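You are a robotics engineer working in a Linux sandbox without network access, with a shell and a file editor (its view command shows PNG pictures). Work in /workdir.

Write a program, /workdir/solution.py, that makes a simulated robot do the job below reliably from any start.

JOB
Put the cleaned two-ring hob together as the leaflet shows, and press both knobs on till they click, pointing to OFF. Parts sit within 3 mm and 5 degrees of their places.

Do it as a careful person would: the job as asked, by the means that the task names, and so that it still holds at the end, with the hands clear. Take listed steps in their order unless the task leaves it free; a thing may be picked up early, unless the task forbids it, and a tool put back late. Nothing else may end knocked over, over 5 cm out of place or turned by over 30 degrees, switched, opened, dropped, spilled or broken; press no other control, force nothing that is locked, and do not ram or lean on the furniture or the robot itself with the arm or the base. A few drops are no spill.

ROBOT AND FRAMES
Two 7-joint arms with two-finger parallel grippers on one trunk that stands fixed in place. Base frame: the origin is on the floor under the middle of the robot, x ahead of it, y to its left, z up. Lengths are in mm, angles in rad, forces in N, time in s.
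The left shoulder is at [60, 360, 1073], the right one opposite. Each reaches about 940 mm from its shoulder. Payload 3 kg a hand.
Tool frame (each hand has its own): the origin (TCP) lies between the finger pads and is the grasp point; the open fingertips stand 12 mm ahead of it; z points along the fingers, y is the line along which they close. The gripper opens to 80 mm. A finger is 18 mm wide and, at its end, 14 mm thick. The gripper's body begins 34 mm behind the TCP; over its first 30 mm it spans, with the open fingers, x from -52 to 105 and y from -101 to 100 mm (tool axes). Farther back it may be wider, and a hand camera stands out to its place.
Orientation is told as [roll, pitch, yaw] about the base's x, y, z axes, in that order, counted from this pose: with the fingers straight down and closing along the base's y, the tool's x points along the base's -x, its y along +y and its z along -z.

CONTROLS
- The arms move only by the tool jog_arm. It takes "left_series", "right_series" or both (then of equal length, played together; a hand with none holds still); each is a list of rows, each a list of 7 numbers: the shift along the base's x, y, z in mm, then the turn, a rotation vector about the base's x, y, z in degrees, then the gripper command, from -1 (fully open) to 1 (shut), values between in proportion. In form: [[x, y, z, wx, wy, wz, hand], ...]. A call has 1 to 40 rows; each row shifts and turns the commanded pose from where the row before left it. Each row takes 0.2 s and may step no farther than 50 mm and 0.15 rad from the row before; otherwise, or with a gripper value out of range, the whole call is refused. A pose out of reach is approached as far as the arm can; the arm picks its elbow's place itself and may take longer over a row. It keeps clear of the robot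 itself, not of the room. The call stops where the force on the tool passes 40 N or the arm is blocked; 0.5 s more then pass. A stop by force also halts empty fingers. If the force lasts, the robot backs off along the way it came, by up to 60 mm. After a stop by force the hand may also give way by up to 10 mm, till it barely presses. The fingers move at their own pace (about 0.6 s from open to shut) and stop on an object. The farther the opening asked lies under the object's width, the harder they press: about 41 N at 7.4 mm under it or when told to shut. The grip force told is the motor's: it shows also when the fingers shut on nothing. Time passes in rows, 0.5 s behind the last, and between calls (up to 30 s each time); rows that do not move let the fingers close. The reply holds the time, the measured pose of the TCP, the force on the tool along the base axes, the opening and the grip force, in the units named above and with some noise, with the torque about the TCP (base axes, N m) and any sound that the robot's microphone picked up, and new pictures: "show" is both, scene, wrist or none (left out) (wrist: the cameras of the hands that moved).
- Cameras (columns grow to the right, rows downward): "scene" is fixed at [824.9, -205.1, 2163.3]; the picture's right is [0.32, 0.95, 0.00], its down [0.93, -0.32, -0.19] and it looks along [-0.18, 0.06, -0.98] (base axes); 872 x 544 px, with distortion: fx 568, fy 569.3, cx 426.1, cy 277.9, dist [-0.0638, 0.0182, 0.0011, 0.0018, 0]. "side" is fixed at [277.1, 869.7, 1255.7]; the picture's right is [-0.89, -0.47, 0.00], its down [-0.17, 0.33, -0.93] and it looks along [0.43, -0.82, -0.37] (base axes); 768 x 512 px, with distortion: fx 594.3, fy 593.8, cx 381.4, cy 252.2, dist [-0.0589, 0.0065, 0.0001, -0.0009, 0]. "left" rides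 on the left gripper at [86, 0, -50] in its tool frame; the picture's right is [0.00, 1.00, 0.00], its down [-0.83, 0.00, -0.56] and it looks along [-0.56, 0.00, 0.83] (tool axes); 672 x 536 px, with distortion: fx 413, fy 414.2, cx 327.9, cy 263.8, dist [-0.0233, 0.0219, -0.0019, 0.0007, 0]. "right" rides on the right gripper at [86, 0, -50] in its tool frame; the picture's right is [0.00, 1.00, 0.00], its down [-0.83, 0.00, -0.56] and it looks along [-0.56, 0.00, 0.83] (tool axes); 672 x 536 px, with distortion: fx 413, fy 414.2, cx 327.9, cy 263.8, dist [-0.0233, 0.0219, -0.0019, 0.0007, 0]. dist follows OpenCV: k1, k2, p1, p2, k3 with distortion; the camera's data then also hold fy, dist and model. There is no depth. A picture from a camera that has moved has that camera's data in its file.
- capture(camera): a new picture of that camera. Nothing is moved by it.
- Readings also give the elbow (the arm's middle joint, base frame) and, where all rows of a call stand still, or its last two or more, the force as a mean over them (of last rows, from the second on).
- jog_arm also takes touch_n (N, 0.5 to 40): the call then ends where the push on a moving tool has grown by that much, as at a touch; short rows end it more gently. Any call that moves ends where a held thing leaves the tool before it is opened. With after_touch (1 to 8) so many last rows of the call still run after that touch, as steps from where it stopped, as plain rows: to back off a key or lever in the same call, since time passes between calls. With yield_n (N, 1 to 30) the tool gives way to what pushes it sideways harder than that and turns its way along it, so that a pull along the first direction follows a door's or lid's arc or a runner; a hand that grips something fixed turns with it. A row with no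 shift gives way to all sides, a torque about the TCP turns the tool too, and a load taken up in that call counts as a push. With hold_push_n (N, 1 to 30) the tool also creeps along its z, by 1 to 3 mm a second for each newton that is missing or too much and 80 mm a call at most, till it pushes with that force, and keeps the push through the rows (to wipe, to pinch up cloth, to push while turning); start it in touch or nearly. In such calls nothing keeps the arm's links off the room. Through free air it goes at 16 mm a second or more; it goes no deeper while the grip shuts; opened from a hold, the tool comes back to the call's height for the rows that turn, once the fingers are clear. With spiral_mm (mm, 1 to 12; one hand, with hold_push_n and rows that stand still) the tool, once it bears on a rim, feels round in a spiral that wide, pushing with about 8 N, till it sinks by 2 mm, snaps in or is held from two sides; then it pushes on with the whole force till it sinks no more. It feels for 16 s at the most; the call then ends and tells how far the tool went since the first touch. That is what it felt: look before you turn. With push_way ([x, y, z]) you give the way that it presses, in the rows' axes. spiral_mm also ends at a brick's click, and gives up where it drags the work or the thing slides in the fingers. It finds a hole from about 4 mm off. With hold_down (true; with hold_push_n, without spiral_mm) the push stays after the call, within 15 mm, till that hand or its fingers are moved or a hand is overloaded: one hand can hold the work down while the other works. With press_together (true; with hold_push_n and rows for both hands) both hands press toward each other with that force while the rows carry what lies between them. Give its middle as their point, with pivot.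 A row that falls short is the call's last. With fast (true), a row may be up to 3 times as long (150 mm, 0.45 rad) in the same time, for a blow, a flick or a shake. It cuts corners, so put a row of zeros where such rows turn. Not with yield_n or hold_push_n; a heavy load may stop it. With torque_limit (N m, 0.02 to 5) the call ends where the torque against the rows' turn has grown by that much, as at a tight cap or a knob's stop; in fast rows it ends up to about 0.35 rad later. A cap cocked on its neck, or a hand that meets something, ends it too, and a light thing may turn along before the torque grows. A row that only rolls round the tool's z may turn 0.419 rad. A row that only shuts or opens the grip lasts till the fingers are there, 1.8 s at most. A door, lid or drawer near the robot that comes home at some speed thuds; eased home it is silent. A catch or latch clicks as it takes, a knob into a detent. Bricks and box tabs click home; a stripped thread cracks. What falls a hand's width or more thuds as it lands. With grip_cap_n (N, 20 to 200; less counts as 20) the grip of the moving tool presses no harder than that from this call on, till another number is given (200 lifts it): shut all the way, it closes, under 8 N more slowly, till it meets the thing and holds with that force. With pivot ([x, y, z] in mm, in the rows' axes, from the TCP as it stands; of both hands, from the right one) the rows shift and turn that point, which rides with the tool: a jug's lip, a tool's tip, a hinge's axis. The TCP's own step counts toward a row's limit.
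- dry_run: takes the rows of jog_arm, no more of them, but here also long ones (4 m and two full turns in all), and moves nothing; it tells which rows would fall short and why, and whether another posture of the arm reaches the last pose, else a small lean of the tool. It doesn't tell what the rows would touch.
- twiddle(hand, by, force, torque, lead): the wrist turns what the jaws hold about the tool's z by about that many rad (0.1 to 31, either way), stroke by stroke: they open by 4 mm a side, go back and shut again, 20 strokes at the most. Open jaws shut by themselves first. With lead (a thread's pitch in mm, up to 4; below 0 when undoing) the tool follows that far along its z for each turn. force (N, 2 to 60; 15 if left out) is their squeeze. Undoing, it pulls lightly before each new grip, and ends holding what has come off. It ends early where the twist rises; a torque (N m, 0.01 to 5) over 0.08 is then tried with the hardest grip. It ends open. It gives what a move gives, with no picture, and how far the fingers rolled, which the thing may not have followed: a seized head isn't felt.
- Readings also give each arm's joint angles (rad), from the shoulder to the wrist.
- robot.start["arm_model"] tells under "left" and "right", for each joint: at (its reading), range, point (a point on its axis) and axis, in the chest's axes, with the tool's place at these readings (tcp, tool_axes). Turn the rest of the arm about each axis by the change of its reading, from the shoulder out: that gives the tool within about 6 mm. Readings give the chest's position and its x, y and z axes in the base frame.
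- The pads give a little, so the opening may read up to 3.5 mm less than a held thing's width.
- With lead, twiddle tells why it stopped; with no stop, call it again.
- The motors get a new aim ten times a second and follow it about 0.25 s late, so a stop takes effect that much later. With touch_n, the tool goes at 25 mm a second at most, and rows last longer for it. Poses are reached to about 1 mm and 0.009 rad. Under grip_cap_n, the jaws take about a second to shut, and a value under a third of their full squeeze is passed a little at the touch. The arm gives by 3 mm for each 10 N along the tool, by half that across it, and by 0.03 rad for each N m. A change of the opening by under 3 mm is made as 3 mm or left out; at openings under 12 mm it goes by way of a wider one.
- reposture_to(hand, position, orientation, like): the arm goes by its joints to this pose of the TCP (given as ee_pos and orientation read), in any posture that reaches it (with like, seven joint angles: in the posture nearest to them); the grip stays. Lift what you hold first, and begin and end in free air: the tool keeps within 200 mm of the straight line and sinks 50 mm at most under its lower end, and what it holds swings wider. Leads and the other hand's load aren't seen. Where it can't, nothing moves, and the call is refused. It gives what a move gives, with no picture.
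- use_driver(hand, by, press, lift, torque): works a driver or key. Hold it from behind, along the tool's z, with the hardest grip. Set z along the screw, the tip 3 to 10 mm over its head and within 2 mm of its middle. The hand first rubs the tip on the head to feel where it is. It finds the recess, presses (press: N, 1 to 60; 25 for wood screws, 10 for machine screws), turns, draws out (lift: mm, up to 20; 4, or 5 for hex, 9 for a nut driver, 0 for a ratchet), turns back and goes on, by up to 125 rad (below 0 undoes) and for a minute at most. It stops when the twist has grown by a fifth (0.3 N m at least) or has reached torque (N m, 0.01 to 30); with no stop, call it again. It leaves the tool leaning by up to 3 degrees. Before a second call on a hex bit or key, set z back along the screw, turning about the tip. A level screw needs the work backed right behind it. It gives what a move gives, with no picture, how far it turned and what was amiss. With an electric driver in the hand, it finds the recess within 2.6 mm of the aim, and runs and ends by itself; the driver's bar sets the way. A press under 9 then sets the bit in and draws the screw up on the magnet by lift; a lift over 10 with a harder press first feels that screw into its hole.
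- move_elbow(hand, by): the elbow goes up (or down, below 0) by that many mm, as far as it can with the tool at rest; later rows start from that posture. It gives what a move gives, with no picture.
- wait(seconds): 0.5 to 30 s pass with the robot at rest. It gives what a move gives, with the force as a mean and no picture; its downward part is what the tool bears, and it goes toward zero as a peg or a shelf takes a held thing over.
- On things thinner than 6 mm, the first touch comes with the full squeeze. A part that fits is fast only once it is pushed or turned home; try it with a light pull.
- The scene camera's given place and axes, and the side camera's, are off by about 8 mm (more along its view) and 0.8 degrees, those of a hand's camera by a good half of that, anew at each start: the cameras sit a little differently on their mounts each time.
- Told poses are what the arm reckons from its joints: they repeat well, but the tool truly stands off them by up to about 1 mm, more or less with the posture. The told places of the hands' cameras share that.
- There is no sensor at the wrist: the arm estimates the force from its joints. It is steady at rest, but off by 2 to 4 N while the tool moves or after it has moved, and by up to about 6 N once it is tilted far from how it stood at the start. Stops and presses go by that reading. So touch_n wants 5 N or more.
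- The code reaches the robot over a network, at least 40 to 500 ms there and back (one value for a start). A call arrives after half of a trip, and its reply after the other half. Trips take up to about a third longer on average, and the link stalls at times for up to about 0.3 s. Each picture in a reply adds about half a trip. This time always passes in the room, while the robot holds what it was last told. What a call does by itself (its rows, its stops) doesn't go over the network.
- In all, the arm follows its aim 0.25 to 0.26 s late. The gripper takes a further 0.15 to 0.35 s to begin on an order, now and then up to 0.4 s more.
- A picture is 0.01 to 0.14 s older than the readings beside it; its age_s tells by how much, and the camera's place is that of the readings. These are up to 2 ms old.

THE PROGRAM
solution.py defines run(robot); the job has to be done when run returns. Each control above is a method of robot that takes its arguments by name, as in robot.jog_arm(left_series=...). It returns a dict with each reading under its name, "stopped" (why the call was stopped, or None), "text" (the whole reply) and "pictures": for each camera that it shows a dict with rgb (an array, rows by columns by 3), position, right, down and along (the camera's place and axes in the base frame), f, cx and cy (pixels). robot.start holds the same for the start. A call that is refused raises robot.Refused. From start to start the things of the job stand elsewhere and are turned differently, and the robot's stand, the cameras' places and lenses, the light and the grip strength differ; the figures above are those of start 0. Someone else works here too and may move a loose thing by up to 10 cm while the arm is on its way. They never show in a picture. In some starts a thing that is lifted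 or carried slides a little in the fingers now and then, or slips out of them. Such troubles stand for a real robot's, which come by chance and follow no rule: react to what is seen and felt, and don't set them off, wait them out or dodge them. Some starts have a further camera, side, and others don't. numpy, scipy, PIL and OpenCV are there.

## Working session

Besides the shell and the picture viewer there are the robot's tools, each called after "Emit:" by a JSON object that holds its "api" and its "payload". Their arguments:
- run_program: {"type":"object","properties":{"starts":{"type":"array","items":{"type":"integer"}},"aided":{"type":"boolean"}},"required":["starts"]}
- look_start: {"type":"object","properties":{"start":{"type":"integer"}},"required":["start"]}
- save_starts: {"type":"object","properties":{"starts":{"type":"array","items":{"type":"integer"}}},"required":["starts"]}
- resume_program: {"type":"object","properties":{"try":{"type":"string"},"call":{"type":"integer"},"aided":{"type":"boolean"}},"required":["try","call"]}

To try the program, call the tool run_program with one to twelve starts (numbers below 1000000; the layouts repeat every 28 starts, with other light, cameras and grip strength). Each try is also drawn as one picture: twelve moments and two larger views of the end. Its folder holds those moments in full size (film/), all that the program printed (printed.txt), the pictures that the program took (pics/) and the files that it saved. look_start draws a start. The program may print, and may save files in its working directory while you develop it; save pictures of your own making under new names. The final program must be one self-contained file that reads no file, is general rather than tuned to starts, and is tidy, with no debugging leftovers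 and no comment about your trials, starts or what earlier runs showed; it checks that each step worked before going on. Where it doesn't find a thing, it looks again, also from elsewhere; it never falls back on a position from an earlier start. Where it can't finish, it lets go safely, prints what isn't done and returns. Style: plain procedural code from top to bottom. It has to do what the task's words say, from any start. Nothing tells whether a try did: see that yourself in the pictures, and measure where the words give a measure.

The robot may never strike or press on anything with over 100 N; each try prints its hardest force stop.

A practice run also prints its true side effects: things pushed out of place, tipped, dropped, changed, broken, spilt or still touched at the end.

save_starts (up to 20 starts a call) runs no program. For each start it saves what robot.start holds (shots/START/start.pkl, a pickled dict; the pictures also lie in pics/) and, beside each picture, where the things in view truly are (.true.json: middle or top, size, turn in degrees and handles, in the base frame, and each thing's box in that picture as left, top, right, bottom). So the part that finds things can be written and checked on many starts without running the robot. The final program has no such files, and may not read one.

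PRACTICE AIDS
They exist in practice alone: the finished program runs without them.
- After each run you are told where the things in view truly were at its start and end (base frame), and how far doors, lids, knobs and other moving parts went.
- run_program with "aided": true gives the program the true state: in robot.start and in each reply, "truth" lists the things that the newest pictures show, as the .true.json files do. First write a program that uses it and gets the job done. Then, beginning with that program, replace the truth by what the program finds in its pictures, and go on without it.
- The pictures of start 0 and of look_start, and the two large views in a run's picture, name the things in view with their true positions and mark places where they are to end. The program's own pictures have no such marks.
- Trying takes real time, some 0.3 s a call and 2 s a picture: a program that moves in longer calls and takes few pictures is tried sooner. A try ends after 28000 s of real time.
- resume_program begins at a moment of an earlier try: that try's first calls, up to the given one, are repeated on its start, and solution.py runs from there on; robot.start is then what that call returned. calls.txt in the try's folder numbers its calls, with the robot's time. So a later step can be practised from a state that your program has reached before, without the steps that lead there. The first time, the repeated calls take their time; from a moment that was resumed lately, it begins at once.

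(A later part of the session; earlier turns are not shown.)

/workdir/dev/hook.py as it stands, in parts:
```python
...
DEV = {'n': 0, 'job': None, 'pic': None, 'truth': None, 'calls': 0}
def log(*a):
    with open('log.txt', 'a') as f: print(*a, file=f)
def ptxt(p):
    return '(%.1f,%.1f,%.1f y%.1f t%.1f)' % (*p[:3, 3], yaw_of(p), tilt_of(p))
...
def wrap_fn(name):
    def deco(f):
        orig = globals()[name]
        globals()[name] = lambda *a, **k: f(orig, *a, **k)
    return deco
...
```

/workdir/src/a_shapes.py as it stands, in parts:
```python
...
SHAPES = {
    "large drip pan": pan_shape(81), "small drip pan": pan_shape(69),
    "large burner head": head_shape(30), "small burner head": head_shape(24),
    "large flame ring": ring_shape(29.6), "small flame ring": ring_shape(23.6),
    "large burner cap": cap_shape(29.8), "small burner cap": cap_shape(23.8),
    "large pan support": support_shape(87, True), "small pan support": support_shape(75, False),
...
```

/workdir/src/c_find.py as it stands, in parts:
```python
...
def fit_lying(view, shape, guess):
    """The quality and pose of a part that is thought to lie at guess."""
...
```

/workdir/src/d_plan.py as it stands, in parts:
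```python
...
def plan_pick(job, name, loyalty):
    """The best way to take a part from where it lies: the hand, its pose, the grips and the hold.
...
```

```bash
cd /workdir && cat src/e_act.py
```

```text
# ---------------------------------------------------------------- moving

class Trouble(Exception):
    """A move or a check did not go as planned."""


class Lost(Trouble):
    """A part is not where it was thought to be."""


class Missing(Exception):
    """A part is nowhere to be seen, or cannot be got into its place."""


def hand_pose(job, hand):
    turn = Rotation.from_euler("xyz", job.reply[f"{hand}_orientation"]).as_rotvec()
    return frame(job.reply[f"{hand}_ee_pos"], np.degrees(turn))


def jog(job, hand, poses, gap=None, **options):
    """Send the hand through poses; returns whether it got through. A gap of 0 shuts the fingers."""
    if gap is not None:
        job.gaps[hand] = gap
    rows, last = [], job.aims[hand]
    for pose in poses:
        shift, turn = (pose - last)[:3, 3], turn_of(pose @ inv(last))
        pieces = int(max(norm(shift) / 45, norm(turn) / 8)) + 1
        rows += [[*map(float, np.r_[shift, turn] / pieces), 1 - job.gaps[hand] / 40]] * pieces
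        last = pose
    for first in range(0, len(rows), 40):
        job.reply = job.robot.jog_arm(**{f"{hand}_series": rows[first:first + 40]}, **options)
        job.sounds += [text for text in job.reply["text"].splitlines() if text.startswith("heard")]
        if job.reply["stopped"]:
            break
    now = hand_pose(job, hand)
    miss, twist = (now - last)[:3, 3], turn_of(now @ inv(last))
    arrived = not job.reply["stopped"] and norm(miss) < 4 and norm(twist) < 3
    job.aims[hand] = now.copy()
    if arrived and "hold_push_n" not in options:
        job.aims[hand][:3, 3] -= 0.7 * miss
        job.aims[hand][:3, :3] = frame(turn=-0.7 * twist)[:3, :3] @ now[:3, :3]
    if job.held and job.held[0] == hand:
        check_grip(job)
    return arrived


def is_gripped(job, hand, grips):
    return max(0.6, grips["width"] - 5) < job.reply[f"{hand}_finger_gap"] < grips["width"] + 5


def check_grip(job):
    hand, name, grips, hold = job.held
    if "left the tool" in (job.reply["stopped"] or ""):
        job.reply = job.robot.wait(seconds=1)
    if not is_gripped(job, hand, grips):
        job.held, job.poses[name] = None, hand_pose(job, hand) @ inv(hold)
        raise Lost(f"the {name} has slipped out of the hand")


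def move(job, hand, target, step=30, gap=None, **options):
    return jog(job, hand, list(between(hand, job.aims[hand], target, step)[1:]) + [target], gap, **options)


def set_fingers(job, hand, gap):
    jog(job, hand, [job.aims[hand]] * 3, gap)


def travel(job, hand, target, gap=None):
    """Go to target over everything in between; the other hand makes way first."""
    for other in SIDE:
        if other != hand and other not in job.parked:
            park(job, other)
    job.parked.discard(hand)
    go_over(job, hand, target, gap)


def go_over(job, hand, target, gap):
    route = plan_route(job, hand, target, max(job.gaps[hand], gap or 0, job.reply[f"{hand}_finger_gap"]))
    across = [route[0]]
    for pose, following in zip(route[1:], route[2:]):
        if norm((following - across[-1])[:3, 3]) > 40 or norm(turn_of(following @ inv(across[-1]))) > 7.9:
            across.append(pose)
    rise = list(between(hand, job.aims[hand], route[0], 25)[1:])
    if norm((route[0] - job.aims[hand])[:3, 3]) > 5 and gap not in (None, job.gaps[hand]):
        jog(job, hand, rise)
        rise = []
    sink = list(between(hand, route[-1], target, 25))
    if not jog(job, hand, rise + across + [route[-1]] + sink + [target], gap):
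        if job.reply["stopped"] or not move(job, hand, target):
            raise Trouble(f"the {hand} hand did not get where it was to go ({job.reply['stopped']})")


def park(job, hand):
    job.parked.add(hand)
    go_over(job, hand, frame((500, 420 * SIDE[hand], 1090)), None if job.held and job.held[0] == hand else 80)


def mend_postures(job):
    """Bring an arm whose shoulder has wound round back to an easy posture."""
    for hand in SIDE:
        joints = job.reply[f"{hand}_joint angles"]
        if max(abs(joints[0]), abs(joints[2])) > 1.3:
            park(job, hand)
            job.reply = job.robot.reposture_to(hand=hand, position=job.reply[f"{hand}_ee_pos"], orientation=[0, 0, 0],
                                               like=[0, 0, 0, 2, 0, 1.2, 0])
            job.aims[hand] = hand_pose(job, hand)


# ---------------------------------------------------------------- looking

def snapshot(job, hand):
    picture = job.robot.capture(camera=hand)["pictures"][hand]
    return make_view(picture, hand_pose(job, hand), job.mounts[hand], job.reply[f"{hand}_finger_gap"])


def photograph(job, hand):
    return hide_fingers(snapshot(job, hand))


def look_at(job, hand, spot, distance, yaw=None, pitch=0, gap=80):
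    """Bring the hand's camera to look at a spot from this distance, as near to that yaw and pitch as it can."""
    yaw = yaw_of(job.aims[hand]) if yaw is None else yaw
    yaws, pitches, farther = grid(np.arange(-180, 180, 10), (0, -10, -20, -30), (-30, 0, 30, 60)).T
    poses = turned(Z, yaw + yaws) @ turned(Y, pitch + pitches)
    camera = poses @ job.mounts[hand]
    poses[:, :3, 3] = spot - camera[:, :3, 3] - (distance + farther)[:, None] * camera[:, :3, 2]
    cost = pose_cost(hand, raised(poses, -15), gap, height_maps(job))
    _, y, z = place_points(inv(job.hobs[hand]), place_points(poses, 275 * Z[None])[:, 0]).T
    cost += 100 * ((stretch(hand, poses) > 710) | ((y < SHELF[0] + 70) & (z > SHELF[1] - 25)))
    cost += 0.03 * abs(yaws) + 0.05 * abs(pitches) + 0.05 * abs(farther)
    if cost.min() > 100:
        raise Trouble(f"the {hand} hand cannot look there")
    travel(job, hand, poses[cost.argmin()], gap)


def told_mount(job, hand):
    picture = job.robot.capture(camera=hand)["pictures"][hand]
    axes = Rotation.from_matrix(np.array([picture["right"], picture["down"], picture["along"]]).T)
    return inv(hand_pose(job, hand)) @ frame(picture["position"], np.degrees(axes.as_rotvec()))


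def locate_hob(job):
    """Find the hob from above with the right hand; returns the view that shows it."""
    move(job, "left", frame((480, 430, 1150)), 40, 80)
    job.parked.add("left")
    for x, y, pitch in ((520, -120, 8), (520, -300, 8), (520, 60, 8), (600, -120, 8), (450, -120, 0)):
        move(job, "right", frame((x, y, 1180), pitch * Y), 40, 80)
        job.mounts["right"] = find_mount(snapshot(job, "right"), job.mounts["right"])
        view = photograph(job, "right")
        score, hob = find_hob(view)
        if score > 0.55:
            job.hobs = {hand: hob for hand in SIDE}
            return
    raise Trouble("the hob was not found")


def calibrate_hand(job, hand):
    """Find how this hand's camera really sits, and where this hand sees the hob."""
    side = SIDE[hand]
    own, other = FIXTURES[:2][::side]
    for attempt in range(3):
        views, finger_views, first = [], [], job.mounts[hand]
        for fixture, yaw, gap in ((own, 0, 80), (own, 70, 40), (FIXTURES[2 + (side < 0)], -70, 20), (other, -25, 60)):
            shape, place = fixture
            spot = (job.hobs[hand] @ place)[:3, 3] + 6 * Z
            far = stretch(hand, frame(spot + (0, 0, 75))) > 725
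            look_at(job, hand, spot, 260 if far else 145, side * yaw + 10 * attempt, gap=gap)
            view = snapshot(job, hand)
            if not views:
                job.mounts[hand] = find_mount(view, first)
                view["eye"] = inv(view["tool"] @ job.mounts[hand])
            finger_views.append(view)
            views.append(hide_fingers(dict(view, clear=view["clear"].copy())))
            _, seen = fit(views[-1], shape, job.hobs[hand] @ place, (3, 3, 1 if len(views) > 2 else 3, 0.01, 0.01, 0.01))
            if len(views) == 1:
                job.hobs[hand] = seen @ inv(place)
            if len(views) == 3:
                pivot = (job.hobs[hand] @ own[1])[:3, 3]
                was, now = (job.hobs[hand] @ place)[:3, 3] - pivot, seen[:3, 3] - pivot
                angle = np.degrees(np.arctan2(np.cross(was, now)[2], was @ now))
                job.hobs[hand] = frame(pivot, angle * Z) @ frame(-pivot) @ job.hobs[hand]
            if len(views) > 1:
                job.mounts[hand], job.hobs[hand] = calibrate(views, finger_views, job.mounts[hand], job.hobs[hand])
        for view in views + finger_views:
            view["eye"] = inv(view["tool"] @ job.mounts[hand])
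        scores = [max(quality(view, shape, job.hobs[hand] @ place) for shape, place in FIXTURES) for view in views]
        if min(scores) > 0.55 and np.mean([quality(v, finger_shape(v["gap"]), v["tool"]) for v in finger_views]) > 0.6:
            return
        job.mounts[hand] = first
    raise Trouble(f"the {hand} camera could not be calibrated")


def sort_out(hob, matches):
    """Share the matches (name, quality, pose) out among the parts, one part to a spot."""
    names, places = list(STEPS), []
    table, poses = np.zeros((len(names), len(matches))), {}
    for name, score, pose in sorted(matches, key=lambda match: -match[1]):
        middle, radius = (pose @ frame(10 * Z))[:3, 3], SHAPES[name]["radius"]
        if score < 0.55 or any(norm((pose - hob @ place)[:2, 3]) < 25 for _, place in FIXTURES):
            continue
        same = [i for i, (spot, size) in enumerate(places)
                if norm((spot - middle)[:2]) < 0.8 * min(size, radius) + 5 and 0.5 < size / radius < 2]
        if not same:
            places.append((middle, radius))
        cell = names.index(name), (same or [len(places) - 1])[0]
        if score - 0.5 > table[cell]:
            table[cell], poses[cell] = score - 0.5, pose
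    found = {names[cell[0]]: poses[cell] for cell in zip(*linear_sum_assignment(-table)) if cell in poses}
    knobs = sorted((found.pop(name) for name in names[-2:] if name in found), key=lambda pose: -pose[1, 3])
    return {**found, **dict(zip(names[-2:] if knobs and knobs[0][1, 3] > hob[1, 3] else names[:-3:-1], knobs))}


OUTLOOKS = np.array([(-90, 390), (-90, 590), (-90, -390), (-90, -630),
                     (-90, -800), (-60, -130), (-60, 130), (60, -700), (60, -420), (60, 420)])


def overview(job, spot, yaw):
    """The hand that is best placed to see the counter or the hob round a spot, and its view of it."""
    spot = np.append(spot[:2], max(floor_at(job.hobs["right"], spot[None])[0], job.hobs["right"][2, 3] + COUNTER))
    hand = min(SIDE, key=lambda hand: stretch(hand, frame(spot)) + 60 * (hand in job.parked))
    look_at(job, hand, spot, 320, yaw, 12)
    return hand, photograph(job, hand)


def survey(job):
    """Find all parts on the counter."""
    hob, matches = job.hobs["right"], []
    views = [overview(job, place_points(hob, np.array([[x, y, 0]]))[0], 0)[1] for x, y in OUTLOOKS[:4]]
    for tilts in ((0,), (18, 36)):
        for name in set(STEPS) - set(sort_out(hob, matches)):
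            guesses = guesses_in_view(job, SHAPES[name], tilts)
            matches += [(name, *match) for view in views for match in search(view, SHAPES[name], guesses, 4, 1.5)]
    job.poses = sort_out(hob, matches)
    for name in STEPS:
        if name not in job.poses:
            find_again(job, name)


def without_known(job, hand, view):
    """The view without the edges of the hob and of the parts whose places are known."""
    for name, pose in job.poses.items():
        if name not in job.seated and 0 < quality(view, SHAPES[name], pose) < 0.6:
            score, pose = fit(view, SHAPES[name], pose, (6, 6, 1.5, 2, 2, 6))
            job.poses[name] = pose if score > 0.65 else job.poses[name]
    for shape, pose in things(job, hand):
        hide_edges(view, shape, pose)
    return view


def find_again(job, name):
    """Look for a part, first where it was last, and make sure of it from close by."""
    shape, hob, doubted = SHAPES[name], job.hobs["right"], []
    outlooks = list(place_points(hob, np.c_[OUTLOOKS, np.zeros(len(OUTLOOKS))]))
    last = job.poses.pop(name, None)
    if last is not None:
        near = np.array([min(last[0, 3], hob[0, 3] + 90) - 20, last[1, 3], 0])
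        outlooks = [near, near] + sorted(outlooks, key=lambda spot: norm((spot - near)[:2]))
    for count, spot in enumerate(outlooks):
        try:
            hand, view = overview(job, spot, (0, 60, -30)[count % 3])
            view = without_known(job, hand, view)
            for tilts in likely_tilts(shape):
                for score, pose in search(view, shape, guesses_in_view(job, shape, tilts), 6, 4)[:2]:
                    if score > 0.5 and all(norm((pose - other)[:3, 2:] * (25, 1)) > 12 for other in doubted):
                        doubted.append(pose)
                        look_at(job, hand, (pose @ shape["middle"])[:3, 3], 110 + 1.6 * shape["radius"], 0)
                        score, pose = fit_lying(without_known(job, hand, photograph(job, hand)), shape, pose)
                        if score > 0.56:
                            job.poses[name] = pose
                            return
        except Trouble as trouble:
            print(f"{name}: {trouble}")
    raise Missing(f"the {name} was not found")


def measure_hold(job, other_holds=()):
    """See how the part sits in the hand now."""
    hand, name, grips, hold = job.held
    view = photograph(job, hand)
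    score, pose = fit_held(view, SHAPES[name], [hold, *other_holds], 4 if name.endswith("head") else 1)
    job.poses[name] = pose if score > 0.35 else view["tool"] @ inv(hold)
    job.held = hand, name, grips, inv(job.poses[name]) @ view["tool"]


# ---------------------------------------------------------------- the job

def close_on(job, hand, name, pick, grips):
    """Come in along the last stretch, feeling for anything in the way, and shut the fingers on the part."""
    move(job, hand, pick, 3, grips["opening"], touch_n=8)
    if norm((hand_pose(job, hand) - pick)[:3, 3]) > 3.5:
        job.failed_picks.append(pick)
        raise Trouble(f"the fingers met something on their way to the {name}")
    set_fingers(job, hand, 0)
    if not is_gripped(job, hand, grips):
        job.failed_picks.append(pick)
        set_fingers(job, hand, grips["opening"])
        raise Trouble(f"the fingers did not close on the {name}")


def pick_up(job, name):
    """Hover over a part until it lies where it is expected, then grip and lift it."""
    shape, seen_from = SHAPES[name], None
    for attempt in range(6):
        plan = plan_pick(job, name, 0.5 + attempt)
        if plan is None:
            raise Lost(f"no way to grip the {name}")
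        hand, pick, grips, hold = plan
        hover = raised(pick, 35)
        if (seen_from == hand and norm((hover - job.aims[hand])[:3, 3]) < 8
                and norm(turn_of(hover @ inv(job.aims[hand]))) < 12):
            break
        travel(job, hand, hover, grips["opening"])
        score, pose = fit_lying(photograph(job, hand), shape, job.poses[name])
        seen_from = hand if score > max(0.42, 0.56 - 0.06 * attempt) else None
        if seen_from:
            job.poses[name] = pose
        else:
            find_again(job, name)
    else:
        raise Trouble(f"the {name} was not seen well enough to grip it")
    move(job, hand, raised(pick, 28), gap=grips["opening"])
    close_on(job, hand, name, pick, grips)
    job.held, job.taken_from = (hand, name, grips, hold), job.poses[name]
    as_it_lay = inv(job.poses[name]) @ hand_pose(job, hand)
    move(job, hand, raised(pick, 25), 10)
    measure_hold(job, [as_it_lay])


def hand_over(job):
    """Turn the held part the right way up: the hands face each other, and the other one takes it by its top."""
    giver, name, held_by, hold = job.held
    taker, shape = "right" if giver == "left" else "left", SHAPES[name]
    meeting = np.array([job.hobs["right"][0, 3] - 85, 0, job.hobs["right"][2, 3] + 165])
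    facing = {hand: frame(meeting, -90 * side * X) @ turned(Z, -45) for hand, side in SIDE.items()}
    options = [(grips, pose) for grips in STEPS[name]["grips"] if grips["use"] != "hand over"
               for pose in grips["poses"] if tilt_of(pose) < 1 and grips["width"] > 30]
    grips, new_hold = min(options, key=lambda option: 3 * (option[0]["use"] != "seat") + norm(
        turn_of(inv(facing[giver]) @ facing[taker] @ inv(option[1]) @ hold)))
    travel(job, giver, facing[taker] @ inv(new_hold) @ hold)
    measure_hold(job)
    job.parked.discard(taker)
    try:
        go_over(job, taker, facing[taker] @ frame(130 * Z), grips["opening"])
        move(job, taker, job.poses[name] @ new_hold @ frame(40 * Z))
        score, pose = fit(photograph(job, taker), shape, job.poses[name], (2, 2, 2, 2, 2, 2))
        close_on(job, taker, name, (pose if score > 0.5 else job.poses[name]) @ new_hold, grips)
        job.held = taker, name, grips, new_hold
        set_fingers(job, giver, held_by["opening"])
    finally:
        for hand in sorted(SIDE, key=lambda hand: bool(job.held) and job.held[0] == hand):
            if not job.held or job.held[0] != hand:
                move(job, hand, job.aims[hand] @ frame(130 * Z), 15)
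                park(job, hand)
    measure_hold(job)


def lower_into(job, hand, name, target, way_in):
    """Lower the held part until it bears; returns how far it still is above target."""
    move(job, hand, raised(target, way_in + 4))
    move(job, hand, raised(target, -2.5), 2, touch_n=6)
    if (hand_pose(job, hand) - target)[2, 3] > 2.5:
        move(job, hand, raised(target, -2.5), 1.5, touch_n=8)
    return (hand_pose(job, hand) - target)[2, 3]


def press_knob(job, hand, above):
    """Press the knob on until it clicks, feeling for the spindle if it is not on it yet."""
    for force in (24, 30):
        if not clicked(job):
            search_for_it = {"spiral_mm": 4} if above > 4 else {}
            before = hand_pose(job, hand)[2, 3]
            jog(job, hand, [job.aims[hand]] * 15, hold_push_n=force, **search_for_it)
            above -= before - hand_pose(job, hand)[2, 3]
    return clicked(job)


def clicked(job):
    return any("snap" in sound or "click" in sound for sound in job.sounds)


def put_down(job, to_seat):
    """Carry the held part to its seat, or to a spot from which it can be seated, and let go of it there."""
    for _ in range(4):
        goal, seating = plan_put(job, to_seat)
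        hand, name, grips, hold = job.held
        way_in = STEPS[name]["way in"] if seating else 4
        hover = raised(goal @ hold, way_in + 10)
        if norm((hover - job.aims[hand])[:3, 3]) < 4 and norm(turn_of(hover @ inv(job.aims[hand]))) < 5:
            break
        travel(job, hand, hover)
        measure_hold(job)
    else:
        raise Trouble(f"the {name} does not keep still in the hand")
    job.sounds = []
    above = lower_into(job, hand, name, goal @ hold, way_in)
    if seating and name.endswith("knob"):
        if not press_knob(job, hand, above):
            raise Trouble(f"the {name} did not click")
    elif seating and above > 3:
        jog(job, hand, [job.aims[hand]] * 10, hold_push_n=8, spiral_mm=3)
        if (hand_pose(job, hand) - goal @ hold)[2, 3] > 3:
            raise Trouble(f"the {name} does not go down into its place")
    job.held, job.poses[name] = None, hand_pose(job, hand) @ inv(hold)
    set_fingers(job, hand, release_gap(grips))
    move(job, hand, job.aims[hand] @ frame(25 * Z), 8)


def sits_right(job, hand, name):
    shape, off = SHAPES[name], inv(job.hobs[hand] @ STEPS[name]["seat"]) @ job.poses[name]
    askew = abs(wrap(yaw_of(off), shape["period"])) if shape["period"] else 0
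    rise = np.sin(np.radians(tilt_of(off))) * shape["radius"]
    return norm(off[:2, 3]) < 2.6 and abs(off[2, 3]) < 2.8 and askew < 4 and rise < 2.6 and tilt_of(off) < 6


def check_seat(job, name):
    """Look whether a part sits in its place; it takes two looks to say that it does not."""
    shape, spot = SHAPES[name], (job.poses[name] @ SHAPES[name]["middle"])[:3, 3]
    hand, amiss = min(SIDE, key=lambda hand: stretch(hand, frame(spot)) + 150 * (hand in job.parked)), 0
    for turn in (0, 50, -100):
        look_at(job, hand, spot, 95 + 1.6 * shape["radius"], yaw_of(job.aims[hand]) + turn)
        score, pose = fit_lying(photograph(job, hand), shape, job.poses[name])
        if score > 0.55:
            job.poses[name] = pose
            if sits_right(job, hand, name):
                return True
            amiss += 1
        if amiss == 2:
            break
    if not amiss:
        raise Lost(f"the {name} is not seen in its place")
    return False


def back_off(job):
    for hand in set(SIDE) - job.parked:
        if not job.held and job.reply[f"{hand}_finger_gap"] < 12:
            set_fingers(job, hand, 15)
        if job.aims[hand][2, 3] < job.hobs[hand][2, 3] + 120:
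            move(job, hand, raised(job.aims[hand], 25), 10)


def install(job, name):
    """Get one part into its place, trying anew where something goes wrong."""
    lost, failures = False, 0
    for _ in range(10):
        try:
            mend_postures(job)
            if lost:
                find_again(job, name)
                lost = False
            if job.held:
                measure_hold(job)
            else:
                at_seat = norm((job.poses[name] - job.hobs["right"] @ STEPS[name]["seat"])[:3, 3]) < 8
                if at_seat and check_seat(job, name):
                    job.seated.append(name)
                    return
                pick_up(job, name)
            if job.held[2]["use"] == "hand over" and failures < 2:
                hand_over(job)
            put_down(job, to_seat=failures < 2)
            failures = 0
        except Trouble as trouble:
            print(f"{name}: {trouble}")
            back_off(job)
            lost, failures = isinstance(trouble, Lost), failures + 1 if job.held else 0
    raise Missing(f"the {name} could not be put in its place")


def run(robot):
    job = SimpleNamespace(robot=robot, reply=robot.start, gaps={hand: 80 for hand in SIDE}, parked=set(), hobs={},
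                          poses={}, seated=[], held=None, taken_from=None, failed_picks=[], sounds=[])
    job.aims = {hand: hand_pose(job, hand) for hand in SIDE}
    job.mounts = {hand: told_mount(job, hand) for hand in SIDE}
    try:
        locate_hob(job)
        for hand in ("right", "left"):
            calibrate_hand(job, hand)
        survey(job)
        for name in STEPS:
            install(job, name)
    except (Trouble, Missing, robot.Refused) as trouble:
        print(f"Stopped: {trouble}")
    try:
        if job.held:
            put_down(job, to_seat=False)
        for hand in set(SIDE) - job.parked if job.hobs else ():
            park(job, hand)
    except (Trouble, robot.Refused) as trouble:
        print(f"Could not clear the hands: {trouble}")
    left = [name for name in STEPS if name not in job.seated]
    print("Not done: " + ", ".join(left) if left else "The hob is put together.")
```

```bash
cd /workdir && for f in dev/hook.py dev/mkd.sh dev/h.py dev/rep.py dev/t_plan.py dev/t_hold.py dev/t_turn.py dev/x_common.py dev/truth.py dev/t_search.py dev/t_moved.py; do echo "#### $f"; cat $f; done; ls shots | head -50; ls runs
```

```text
#### dev/hook.py


# ================= dev hook
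import pickle, time
np.set_printoptions(precision=1, suppress=True, linewidth=220)
DEV = {'n': 0, 'job': None, 'pic': None, 'truth': None, 'calls': 0}
def log(*a):
    with open('log.txt', 'a') as f: print(*a, file=f)
def ptxt(p):
    return '(%.1f,%.1f,%.1f y%.1f t%.1f)' % (*p[:3, 3], yaw_of(p), tilt_of(p))
def truth_txt(name, pose):
    T = [t for t in DEV['truth'] or [] if t['name'] == name or ('knob' in name and 'knob' in t['name'])]
    if not T: return ''
    c = (pose @ frame((-5 if 'head' in name else 0, 0, SHAPES[name]['height'] / 2)))[:3, 3]
    t = min(T, key=lambda t: norm(t['centre'] - c))
    return ' ERR %s dyaw %.0f ttilt %s' % (c - t['centre'], wrap(yaw_of(pose) - t['yaw'] - 90, SHAPES[name]['period']) if SHAPES[name]['period'] else 0, t['tilt'])
def save_overlay(view, items, text):
    p = view['pic']
    lens = np.array([[p["f"], 0, p["cx"]], [0, p["fy"], p["cy"]], [0, 0, 1]])
    im = cv2.undistort(p['rgb'], lens, np.array(p['dist']))[:, :, ::-1]; im = (255 * (im / 255.) ** .7).astype(np.uint8)
    for sh, pose in items:
        for u in project(view, place_points(view['eye'] @ pose, in_sight(sh,view['eye']@pose)[0][:, :3])):
            if abs(u).max() < 2000: cv2.circle(im, (int(u[0] * 8), int(u[1] * 8)), 7, (0, 0, 255), -1, cv2.LINE_AA, 3)
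    cv2.putText(im, text, (3, 530), 0, .6, (0, 255, 255), 2)
    cv2.imwrite('o%03d.jpg' % view['n'], im)
class Proxy:
    def __init__(self, robot):
        self.r = robot; self.start = robot.start; self.Refused = robot.Refused
    def capture(self, **k):
        d = self.r.capture(**k); DEV['calls'] += 1
        DEV['pic'] = d['pictures'][k['camera']]; DEV['truth'] = d.get('truth'); DEV['hand'] = k['camera']
        return d
    def jog_arm(self, **k):
        d = self.r.jog_arm(**k); DEV['calls'] += 1
        h = 'left' if 'left_series' in k else 'right'
        opts = {a: b for a, b in k.items() if 'series' not in a}
        extra = [l for l in d['text'].splitlines() if l.startswith('heard')]
        if d['stopped'] or opts or extra:
            log('      #%d' % DEV['calls'], h[0], opts, np.array(d[h + '_ee_pos']), 'F', d[h + '_wrist_force'], 'gap', d[h + '_finger_gap'], (d['stopped'] or '')[:110], extra)
        return d
    def __getattr__(self, name):
        f = getattr(self.r, name)
        def g(**k):
            DEV['calls'] += 1; d = f(**k); log('      #%d' % DEV['calls'], name, k, d['stopped']); return d
        return g
def wrap_fn(name):
    def deco(f):
        orig = globals()[name]
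        globals()[name] = lambda *a, **k: f(orig, *a, **k)
    return deco
@wrap_fn('snapshot')
def _(orig, job, hand):
    v = orig(job, hand); DEV['n'] += 1; DEV['job'] = job
    v['pic'] = DEV['pic']; v['n'] = DEV['n']; DEV['view'] = v
    p = dict(DEV['pic']); p['rgb'] = cv2.imencode('.png', p['rgb'])[1]
    p.update(tool=v['tool'], gap=v['gap'], mount=job.mounts[hand], hand=hand, truth=DEV['truth'], hobs=dict(job.hobs), poses=dict(job.poses),
             held=job.held and (job.held[0], job.held[1], job.held[3]), seated=list(job.seated), call=DEV['calls'])
    pickle.dump(p, open('v%03d.pkl' % v['n'], 'wb'))
    return v
@wrap_fn('calibrate_hand')
def _(orig, job, hand):
    n0 = DEV['n']; m0 = job.mounts[hand]
    orig(job, hand)
    d = inv(m0) @ job.mounts[hand]
    log('calibrated', hand, 'hob', ptxt(job.hobs[hand]), 'mount change', d[:3, 3], turn_of(d), 'pics', n0 + 1, DEV['n'])
@wrap_fn('survey')
def _(orig, job, wanted, near=None, *a, **k):
    n0 = DEV['n']; log('  survey', wanted if len(wanted) < 4 else len(wanted), near)
    before = dict(job.poses)
    try: orig(job, wanted, near, *a, **k)
    finally:
        log('  survey pics', n0 + 1, DEV['n'])
        for n in job.poses:
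            if n in wanted or n not in before or norm((before[n] - job.poses[n])[:3, 3]) > 8: log('     ', n, ptxt(job.poses[n]))
def name_of(shape): return [n for n in SHAPES if SHAPES[n] is shape][0]
@wrap_fn('fit_lying')
def _(orig, view, shape, guess, *a, **k):
    s, p = orig(view, shape, guess, *a, **k)
    log('   look v%d q%.2f' % (view['n'], s), ptxt(p), 'moved', (p - guess)[:3, 3], truth_txt(name_of(shape), p))
    save_overlay(view, [(shape, p)], 'v%d look %s %.2f' % (view['n'], name_of(shape), s))
    return s, p
@wrap_fn('measure_hold')
def _(orig, job, *a, **k):
    hand, name, grips, hold = job.held
    try: return orig(job, *a, **k)
    finally:
        v = DEV['view']; p = job.poses[name]; s = quality(v, SHAPES[name], p); d = inv(v['tool'] @ inv(hold)) @ p
        log('   hold v%d q%.2f gap %.1f' % (v['n'], s, v['gap']), ptxt(p), 'change', d[:3, 3], turn_of(d), truth_txt(name, p))
        save_overlay(v, [(SHAPES[name], p)], 'v%d hold %s %.2f' % (v['n'], name, s))
@wrap_fn('plan_pick')
def _(orig, job, name, *a, **k):
    r = orig(job, name, *a, **k)
    log('   pick plan', r and (r[0], ptxt(r[1]), r[2]['width'], r[2]['final'], 'reach %.0f' % stretch(r[0], r[1])))
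    return r
@wrap_fn('lower_into')
def _(orig, job, hand, name, target, *a, **k):
    r = orig(job, hand, name, target, *a, **k)
    log('   lowered to', ptxt(target), 'miss', (hand_pose(job, hand) - target)[:3, 3], 'reach %.0f' % stretch(hand, target))
    return r
@wrap_fn('check_seat')
def _(orig, job, name, *a, **k):
    r = orig(job, name, *a, **k)
    log('   seat', r, ptxt(inv(job.hobs[DEV['hand']] @ STEPS[name]['seat']) @ job.poses[name]))
    return r
@wrap_fn('install')
def _(orig, job, name, *a, **k):
    log('==', name, 'call', DEV['calls'], 't', job.reply['time'], 'cpu %.0f' % time.process_time())
    pickle.dump({k_: v for k_, v in vars(job).items() if k_ not in ('robot', 'reply')}, open('job%04d.pkl' % DEV['calls'], 'wb'))
    return orig(job, name, *a, **k)
@wrap_fn('jog')
def _(orig, job, hand, poses, *a, **k):
    r = orig(job, hand, poses, *a, **k)
    if not r and not k.get('touch_n') and not k.get('hold_push_n'):
        log('      SHORT #%d' % DEV['calls'], hand, 'goal', ptxt(poses[-1]), 'now', ptxt(hand_pose(job, hand)), 'q', job.reply[hand + '_joint angles'], 'elbow', job.reply[hand + '_elbow'],
            'reach %.0f' % max(stretch(hand, p) for p in poses), [l for l in job.reply['text'].splitlines() if not l.startswith(('left_', 'right_', 'time', 'chest', 'truth'))][:4])
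    return r
_print = print
def print(*a, **k):
    if 'file' not in k: log('PRINT', *a)
    _print(*a, **k)
@wrap_fn('run')
def _(orig, robot):
    orig(Proxy(robot))
    log('end call', DEV['calls'], 'cpu %.0f' % time.process_time())
#### dev/mkd.sh
#!/bin/sh
cd /workdir; cat src/[a-e]_*.py dev/hook.py "$@" > solution.py
#### dev/h.py
import sys,pickle,glob,time,os
src=''.join(open(f).read() for f in sorted(glob.glob('/workdir/src/[a-y]_*.py')))
exec(compile(src,'src','exec'))
DOWN0=np.diag([-1.,1,-1,1])
def ld(f):
    p=pickle.load(open(f,'rb'))
    if p['rgb'].ndim<3: p['rgb']=cv2.imdecode(p['rgb'],1)
    if 'reading' in p:
        h=p['hand']; r=p['reading']; T=np.eye(4); T[:3,:3]=Rotation.from_euler('xyz',r[h+'_orientation']).as_matrix(); T[:3,3]=r[h+'_ee_pos']; p['tool']=T; p['gap']=r[h+'_finger_gap']
    elif 'tool' not in p:
        T=np.eye(4); T[:3,:3]=p['tcp'][1]@DOWN0[:3,:3]; T[:3,3]=p['tcp'][0]; p['tool']=T
    C=np.eye(4); u,s,vt=np.linalg.svd(np.array([p['right'],p['down'],p['along']]).T); C[:3,:3]=u@vt; C[:3,3]=p['position']; p['told']=C
    return p
M0=DOWN0@frame([86.2,0,-51.1],[-26.82,-26.82,87.1])
def draw(p,view,items,crop=None,size=450,text=''):
    lens=np.array([[p["f"],0,p["cx"]],[0,p["fy"],p["cy"]],[0,0,1]])
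    im=cv2.undistort(p['rgb'],lens,np.array(p['dist']))[:,:,::-1]; im=(255*(im/255.)**.7).astype(np.uint8)
    im[view['clear']==0]=im[view['clear']==0]*.6+[60,0,0]
    uv=[project(view,place_points(view['eye']@pose,in_sight(sh,view['eye']@pose)[0][:,:3])) for sh,pose in items]
    uv=np.vstack(uv+[np.zeros((0,2))]); uv=uv[(uv[:,0]>0)&(uv[:,0]<672)&(uv[:,1]>0)&(uv[:,1]<536)]
    if crop and len(uv): lo=uv.min(0);hi=uv.max(0);c=(lo+hi)/2;h=(hi-lo).max()/2+12; H=size
    else: c=np.array([336,268.]);h=336; H=int(size*536/672)
    s=size/2/h; M=np.array([[s,0,size/2-c[0]*s],[0,s,H/2-c[1]*s]])
    im=cv2.warpAffine(im,M,(size,H),flags=cv2.INTER_CUBIC)
    for u in uv@M[:,:2].T+M[:,2]: cv2.circle(im,(int(u[0]*8),int(u[1]*8)),8 if crop else 4,(0,0,255),-1,cv2.LINE_AA,3)
    cv2.putText(im,text,(3,12),0,.45,(0,255,255),1); return im
def sheet(ims,cols,f='/tmp/a.png'):
    ims=list(ims); H=max(i.shape[0] for i in ims); ims=[np.pad(i,((0,H-i.shape[0]),(0,0),(0,0))) for i in ims]
    while len(ims)%cols: ims.append(ims[0]*0)
    cv2.imwrite(f,np.vstack([np.hstack(ims[i:i+cols]) for i in range(0,len(ims),cols)]))
np.set_printoptions(precision=2,suppress=True,linewidth=200)
if os.path.exists('/workdir/dev/gv.pkl'): MOUNT={k:M0@frame(4*v[:3],.3*v[3:6]) for k,v in pickle.load(open('/workdir/dev/gv.pkl','rb')).items()}
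def true_pose(t):
    n=t['name']; c=np.array(t['centre'],float); yaw=t['yaw']+90; T=frame([c[0],c[1],t['foot_top_z'][0]],Z*yaw)
    return T@frame([5,0,0]) if 'head' in n else T
def key(t): return 'left knob' if 'knob' in t['name'] else t['name']
def lv(run,n):
    p=pickle.load(open(glob.glob(f'/workdir/runs/{run}*/v{n:03d}.pkl')[0] if '*' in run or not os.path.isdir('/workdir/runs/'+run) else f'/workdir/runs/{run}/v{n:03d}.pkl','rb'))
    p['rgb']=cv2.imdecode(p['rgb'],1)
    return p,hide_fingers(make_view(p,p['tool'],p['mount'],p['gap']))
def tpose(p,name):
    T=[t for t in p['truth'] if t['name']==name or ('knob' in name and 'knob' in t['name'])]
    if not T: return None
    t=min(T,key=lambda t:norm(t['centre']-p['tool'][:3,3]))
    return frame(t['centre'],Z*(t['yaw']+90))@frame([5 if 'head' in name else 0,0,-SHAPES[name]['height']/2])
#### dev/rep.py
import sys,glob,re,numpy as np,collections
np.set_printoptions(precision=1,suppress=True,linewidth=200)
st=collections.defaultdict(list)
for d in sys.argv[1:]:
  for f in sorted(glob.glob(f'/workdir/runs/{d}*/log.txt')):
    part=None
    for l in open(f):
        if l.startswith('=='): part=l[3:l.index(' call')]; part=part.replace('large ','').replace('small ','').replace('left ','').replace('right ','')
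        m=re.match(r'\s+(look|hold) v(\d+) q([\d.]+).*ERR \[(.*?)\] dyaw (\S+)',l)
        if m: st[part,m[1]].append([float(m[3])]+[float(x) for x in m[4].split()]+[float(m[5])])
        m=re.match(r'\s+seat (\w+) \((.*?) y(\S+) t(\S+)\)',l)
        if m: st[part,'seat'].append([m[1]=='True']+[float(x) for x in m[2].split(',')]+[float(m[4])])
for k,v in sorted(st.items()):
    v=np.array(v,float); print('%-18s %-5s n%3d q %.2f/%.2f'%(*k,len(v),np.percentile(v[:,0],10),np.median(v[:,0])),'med',np.median(v[:,1:],0),'p90abs',np.percentile(abs(v[:,1:]),90,axis=0),'max',abs(v[:,1:]).max(0))
#### dev/t_plan.py
exec(open('/workdir/dev/h.py').read()); sys.path.insert(0,'/workdir/dev')
from truth import truth
def mkjob(s):
    T=truth(s); hy=[t for t in T if t['name']=='two-ring hob'][0]['centre'][1]+10; hob=frame([729,hy,898.])
    poses={}
    for t in T:
        n=t['name']
        if 'knob' in n: n='left knob' if t['centre'][1]>0 else 'right knob'
        if n in SHAPES: poses[n]=true_pose(t)
    return SimpleNamespace(hobs={h:hob for h in SIDE},poses=poses,seated=[],held=None,failed_picks=[],aims={h:frame([480,430*SIDE[h],1130]) for h in SIDE})
if __name__=='__main__':
  for s in map(int,sys.argv[1:]):
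    job=mkjob(s); t0=time.time(); out=[]
    for n in STEPS:
        if n not in job.poses: out.append(f'({n} unseen)'); continue
        for it in range(3):
            pl=plan_pick(job,n)
            if pl is None: out.append(f'NOPICK {n} {job.poses[n][:2,3]}'); break
            job.held=(pl[0],n,pl[2],pl[3]); g,seat=plan_put(job,True); job.held=None
            P=g@pl[3]; roll=norm(turn_of(inv(job.poses[n]@pl[3])@pl[1]))
            if not seat or tilt_of(pl[1])>9 or 'pan' in n or tilt_of(P)>9: out.append(f"{n[0]}{n.split()[-1]}:{pl[0][0]} y{yaw_of(pl[1]):.0f} t{tilt_of(pl[1]):.0f} r{roll:.0f}>y{yaw_of(P):.0f}"+('' if seat else f' @{g[0,3]:.0f},{g[1,3]-job.hobs["left"][1,3]:.0f},{g[2,3]:.0f}')) if 'support' not in n else 0
            job.poses[n]=g
            if seat: break
        else: out.append(f'NEVER {n}')
    print(s,'%.0fs'%(time.time()-t0),' | '.join(out),flush=True)
#### dev/t_hold.py
exec(open('/workdir/dev/h.py').read())
import collections
st=collections.defaultdict(list); ims=[]
parts=sys.argv[1].split(',')
for r in sys.argv[2:]:
  for d in sorted(glob.glob(f'/workdir/runs/{r}*')):
    run=d.split('/')[-1]; hold=None; prev=None; k=0
    for f in sorted(glob.glob(d+'/v*.pkl')):
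        p=pickle.load(open(f,'rb')); n=int(f[-7:-4])
        if not p['held'] or not p['truth'] or p['gap']<.6: prev=None; continue
        name=p['held'][1]
        if not any(a in name for a in parts): continue
        p,v=lv(run,n); T=[t for t in p['truth'] if t['name']==name or ('knob' in name and 'knob' in t['name'])]
        if not T: continue
        t=min(T,key=lambda t:norm(t['centre']-p['tool'][:3,3])); sh=SHAPES[name]
        if norm(t['centre']-p['tool'][:3,3])>110 or t['tilt']>100: continue
        if prev!=name: holds=[p['held'][2],inv(p['poses'][name])@frame(-40*Z)@p['tool']]; k=0
        else: holds=[hold]
        k+=1
        if k>4: continue
        prev=name
        s,P=fit_held(v,sh,holds,4 if 'head' in name else 1); hold=inv(P)@p['tool']
        c=(P@frame((-5 if 'head' in name else 0,0,sh['height']/2)))[:3,3]-t['centre']; c=p['tool'][:3,:3].T@c
        dt=tilt_of(P)-t['tilt']; dy=wrap(yaw_of(P)-t['yaw']-90,sh['period']) if sh['period'] else 0
        st[name.split(' ',1)[1]].append([s,*c,dt,dy])
        if s<.45 or abs(c[:2]).max()>1.8 or abs(c[2])>2.5 or abs(dt)>2.5 or abs(dy)>3:
            print(run,n,name,'q%.2f'%s,c,'tilt %.1f true %d dyaw %.1f'%(tilt_of(P),t['tilt'],dy)); ims.append(draw(p,v,[(sh,P)],False,400,run[2:]+' v%d %.2f'%(n,s)))
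for k,v in st.items():
    v=np.array(v); print(k,len(v),'med',np.median(v,0),'p10q %.2f'%np.percentile(v[:,0],10),'p90',np.percentile(abs(v[:,1:]),90,axis=0),'max',abs(v[:,1:]).max(0))
if ims: sheet(ims[:16],4,'/tmp/%s.png'%parts[0])
#### dev/t_turn.py
exec(open('/workdir/dev/h.py').read())
import re
part=sys.argv[1]; rng=np.random.default_rng(1); ims=[]; E=[]
for r in sys.argv[2:]:
  for f in sorted(glob.glob(f'/workdir/runs/{r}*/log.txt')):
    run=f.split('/')[-2]; name=None; k=0
    for l in open(f):
        if l.startswith('=='): name=l[3:l.index(' call')]; k=0
        m=re.match(r'\s+(look) v(\d+) q([\d.]+).*ERR \[(.*?)\] dyaw (\S+) ttilt (\d+)',l)
        if m and part in name and max(abs(float(x)) for x in m[4].split())<15:
            k+=1
            if k>6: continue
            p,v=lv(run,int(m[2])); T=tpose(p,name); sh=SHAPES[name]
            G=frame(rng.normal(size=3)*(1.5,1.5,.7))@T@turned(Z,rng.uniform(0,360))
            t0=time.time(); s,P=fit_lying(v,sh,G,p['hobs'][p['hand']]) if part!='support' else fit_turned(v,sh,G,(2,2,1,2,2,2)); dt=time.time()-t0
            dy=wrap(yaw_of(P)-yaw_of(T),sh['period'] or 1e-9); d=(P-T)[:3,3]
            if int(m[6])==0: E.append([s,*d,dy])
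            if abs(dy)>4 or norm(d)>2 or s<.6:
                print(run,m[2],name,'q%.2f was %s'%(s,m[3]),d,'dyaw %.0f tilt %.0f true %s ev %.2f evtrue %.2f  %.1fs'%(dy,tilt_of(P),m[6],turn_evidence(v,sh,P),turn_evidence(v,sh,T),dt))
                ims.append(draw(p,v,[(sh,P)],True,250,run[2:]+' v'+m[2]+' %.2f %.0f'%(s,dy)))
E=np.array(E); print(len(E),'med',np.median(E,0),'p90',np.percentile(abs(E),90,axis=0))
if ims: sheet(ims[:24],6,'/tmp/%s.png'%part)
#### dev/x_common.py

import pickle, time
np.set_printoptions(precision=1, suppress=True, linewidth=200)
def log(*a):
    with open('log.txt', 'a') as f: print(*a, file=f)
def mk(robot):
    job = SimpleNamespace(robot=robot, reply=robot.start, gaps={hand: 80 for hand in SIDE}, parked=set(), hobs={},
                          poses={}, seated=[], held=None, failed_picks=[], sounds=[])
    job.aims = {hand: hand_pose(job, hand) for hand in SIDE}
    job.mounts = {hand: told_mount(job, hand) for hand in SIDE}
    return job
def snap(job, hand, name):
    p = dict(job.robot.capture(camera=hand)['pictures'][hand]); p['reading'] = {k: v for k, v in job.reply.items() if k not in ('pictures',)}; p['hand'] = hand
    cv2.imwrite(name + '.png', p['rgb'][:, :, ::-1]); pickle.dump(p, open(name + '.pkl', 'wb'))
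#### dev/truth.py
import json,glob
def truth(s):
    T={}
    for f in sorted(glob.glob(f'/workdir/shots/{s}/pics/*.true.json')):
        for t in json.load(open(f))['things']:
            T[(t['name'],tuple(t['centre']))]=t
    return list(T.values())
if __name__=='__main__':
    names=sorted(set(t['name'] for t in truth(0)))
    for n in names:
        if n in('leaflet','two-ring hob'):continue
        print(n)
        o=[]
        for s in range(28):
            for t in truth(s):
                if t['name']==n: o.append('%d:(%d,%d,%d y%d t%d)'%(s,*t['centre'],t['yaw'],t['tilt']))
        print('  ',' '.join(o))
        print('  ',set(tuple(t['size']) for s in range(28) for t in truth(s) if t['name']==n))
#### dev/t_search.py
exec(open('/workdir/dev/h.py').read())
HY={0:-130,1:-80,2:-80,10:-180,3:-130,19:-180,21:-130}
R=[]
for s in map(int,sys.argv[1:]):
  hob=frame([729,HY.get(s,-80),898.]); t0=time.time()
  for h in('left','right'):
   for i in(0,1):
    p=ld(f'/workdir/runs/007_start{s}/{h}_sur{i}.pkl'); v=hide_fingers(make_view(p,p['tool'],MOUNT[s,h],p['gap']))
    for n,sh in SHAPES.items():
        if n=='right knob': continue
        ms=search(v,sh,hob); T=[t for t in p['truth'] if key(t)==n]
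        R.append((s,h,i,n,ms,p['truth'],[float(v['clear'][pixel_index(v,place_points(v['eye']@true_pose(t),sh['rims'][:,:3]))].mean()) for t in T]))
  print(s,time.time()-t0,flush=True)
pickle.dump(R,open(f'/tmp/R{sys.argv[1]}.pkl','wb'))
#### dev/t_moved.py
exec(open('/workdir/dev/h.py').read())
import re
for r in sys.argv[1:]:
  for d in sorted(glob.glob(f'/workdir/runs/{r}*')):
    last={}; marks=[]
    if not os.path.exists(d+'/log.txt'): continue
    for l in open(d+'/log.txt'):
        if l.startswith('=='): marks.append((int(re.search(r'call (\d+)',l)[1]),l[3:l.index(' call')]))
    touched=set()
    for f in sorted(glob.glob(d+'/v*.pkl')):
        p=pickle.load(open(f,'rb'))
        if not p.get('truth') or 'call' not in p: continue
        cur=([n for c,n in marks if c<=p['call']] or ['setup'])[-1]
        if p['held']: touched.add(p['held'][1].replace('left ','').replace('right ',''))
        for t in p['truth']:
            n=t['name']
            if 'knob' in n: n='knob'+('L' if t['centre'][1]>-130 else 'R')
            if not (n in SHAPES or 'knob' in n) or n in touched or ('knob' in n and 'knob' in touched): continue
            c=np.array(t['centre'])
            if n in last and norm(c-last[n][0])>4: print(d[-11:],n,last[n][0],'->',c-last[n][0],'between',last[n][1:],'and',f[-8:-4],cur,'tool',p['tool'][:3,3])
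            last[n]=c,f[-8:-4],cur
0
1
10
11
12
13
14
15
16
17
18
19
2
20
21
22
23
24
25
26
27
3
4
5
6
7
8
9
003_start0
004_start0
005_start0
005_start1
005_start10
005_start2
006_start2
007_start10
007_start13
007_start14
007_start17
007_start19
007_start21
007_start22
007_start25
007_start3
007_start5
007_start7
007_start8
008_start2
009_start2
010_start8
011_start2
012_start13
012_start2
012_start22
012_start27
012_start5
012_start8
013_start2
014_start2
015_start0
015_start1
015_start10
015_start11
015_start22
015_start3
015_start4
015_start5
015_start6
015_start7
015_start8
015_start9
```

```bash
cd /workdir && python - <<'E'
import re
s=open('dev/hook.py').read()
s=s.replace("SHAPES[name]['height'] / 2","SHAPES[name]['middle'][2, 3]").replace("r[2]['final']","r[2]['use']")
a=s.index("@wrap_fn('survey')"); b=s.index("def name_of")
s=s[:a]+'''@wrap_fn('survey')
def _(orig, job):
    n0 = DEV['n']; t0 = time.process_time()
    try: orig(job)
    finally:
        log('  survey pics', n0 + 1, DEV['n'], 'cpu %.0f' % (time.process_time() - t0))
        for n in job.poses: log('     ', n, ptxt(job.poses[n]))
@wrap_fn('find_again')
def _(orig, job, name):
    n0 = DEV['n']; t0 = time.process_time(); log('  find_again', name, name in job.poses and ptxt(job.poses[name]))
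    try: orig(job, name)
    finally: log('  found', name in job.poses and ptxt(job.poses[name]), 'pics', n0 + 1, DEV['n'], 'cpu %.0f' % (time.process_time() - t0))
@wrap_fn('hand_over')
def _(orig, job):
    log('  HAND OVER', job.held[0], 'call', DEV['calls'])
    return orig(job)
@wrap_fn('plan_put')
def _(orig, job, to_seat):
    r = orig(job, to_seat)
    if not r[1]: log('   put plan: set down', ptxt(r[0]), 'hand', ptxt(r[0] @ job.held[3]))
    return r
'''+s[b:]
open('dev/hook.py','w').write(s)
s=open('dev/h.py').read()
s=s.replace("-SHAPES[name]['height']/2","-SHAPES[name]['middle'][2,3]")
open('dev/h.py','w').write(s)
s=open('dev/t_hold.py').read()
s=s.replace("sh['height']/2","sh['middle'][2,3]")
open('dev/t_hold.py','w').write(s)
s=open('dev/t_turn.py').read()
s=s.replace("fit_lying(v,sh,G,p['hobs'][p['hand']])","fit_lying(v,sh,G)")
open('dev/t_turn.py','w').write(s)
s=open('dev/t_plan.py').read()
s=s.replace("plan_pick(job,n)","plan_pick(job,n,.5)").replace("held=None,","held=None,taken_from=None,").replace("job.held=(pl[0],n,pl[2],pl[3]);","job.held=(pl[0],n,pl[2],pl[3]); job.taken_from=job.poses[n];")
open('dev/t_plan.py','w').write(s)
s=open('dev/x_common.py').read()
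s=s.replace("held=None,","held=None, taken_from=None,")
open('dev/x_common.py','w').write(s)
E
export OMP_NUM_THREADS=1
cat src/[a-e]_*.py > /tmp/sol.py && python -m pyflakes /tmp/sol.py; python -c "exec(open('/tmp/sol.py').read())" && (timeout 500 python dev/t_plan.py 0 1 2 3 4 5 6 > /tmp/p1.txt 2>&1 & timeout 500 python dev/t_plan.py 7 8 9 10 11 12 13 > /tmp/p2.txt 2>&1; wait; cat /tmp/p1.txt /tmp/p2.txt)
```

```text
0 2s lpan:l y12 t13 r12>y-15 | span:r y-45 t19 r6>y-0 | shead:l y-63 t0 r0>y-0 @648,0,898 | lknob:l y7 t8 r0>y-45 @594,-120,898
1 2s lpan:l y12 t13 r12>y-15 | span:r y-45 t19 r6>y-0 | shead:l y-52 t0 r0>y-0 @648,0,898 | lknob:l y9 t15 r0>y-75 @594,210,898
2 2s lpan:l y45 t13 r12>y-15 | span:r y-45 t13 r12>y-0 | shead:l y31 t0 r0>y-10 @648,0,898 | lknob:l y18 t21 r0>y0 @594,-120,898
3 2s lpan:l y45 t19 r6>y-15 | span:r y-44 t19 r6>y-0 | shead:l y-79 t0 r0>y-0 @648,0,898 | lknob:l y3 t8 r0>y-75 @594,210,898
4 2s lpan:l y1 t13 r12>y-15 | span:r y-45 t13 r12>y-0 | shead:l y43 t0 r0>y-40 @648,0,898 | rknob:r y-6 t8 r0>y150 @594,-180,898
5 2s lpan:l y43 t13 r12>y-15 | span:r y-15 t19 r6>y-0 | NOPICK large burner head [ 547.79 -621.15] | shead:l y-3 t0 r0>y-150 @648,0,898 | lknob:l y7 t27 r0>y15 @594,-180,898
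6 2s lpan:l y45 t13 r12>y-15 | span:r y-45 t19 r6>y-0 | shead:l y-134 t0 r0>y0 @648,0,898 | lknob:l y9 t33 r0>y-90 @594,210,898
7 2s lpan:l y44 t13 r12>y-15 | span:r y-33 t19 r6>y-0 | shead:l y5 t0 r0>y-160 @648,0,898 | lknob:l y4 t15 r0>y30 @594,180,898
8 2s lpan:l y14 t13 r12>y-15 | span:r y-0 t13 r12>y-0 | shead:l y39 t0 r0>y0 @648,0,898 | sring:r y-10 t27 r0>y-0 | lknob:l y2 t33 r0>y-45 @594,-210,898
9 2s lpan:l y45 t19 r6>y-15 | span:r y-45 t13 r12>y-0 | shead:l y18 t0 r0>y0 @648,0,898 | lring:l y-0 t21 r0>y-0 | wring:r y16 t21 r0>y-0 | lknob:l y10 t33 r0>y60 @594,390,822
10 2s lpan:l y45 t19 r6>y-15 | span:r y-46 t13 r12>y-0 | shead:l y-148 t0 r0>y-0 @621,210,898 | scap:r y-31 t15 r0>y0 | lknob:l y-10 t33 r0>y30 @594,210,898
11 1s lpan:l y45 t13 r12>y-15 | span:r y-45 t13 r12>y-0 | shead:l y57 t0 r0>y-40 @648,0,898
12 2s lpan:l y45 t19 r6>y-15 | span:r y-45 t13 r12>y-0 | shead:l y30 t0 r0>y-10 @648,0,898 | lknob:l y1 t27 r0>y-15 @594,-120,898
13 1s lpan:l y45 t13 r12>y-15 | span:r y-15 t19 r6>y-0 | shead:l y-60 t0 r0>y-0 @648,0,898
python3.13: No module named pyflakes
```

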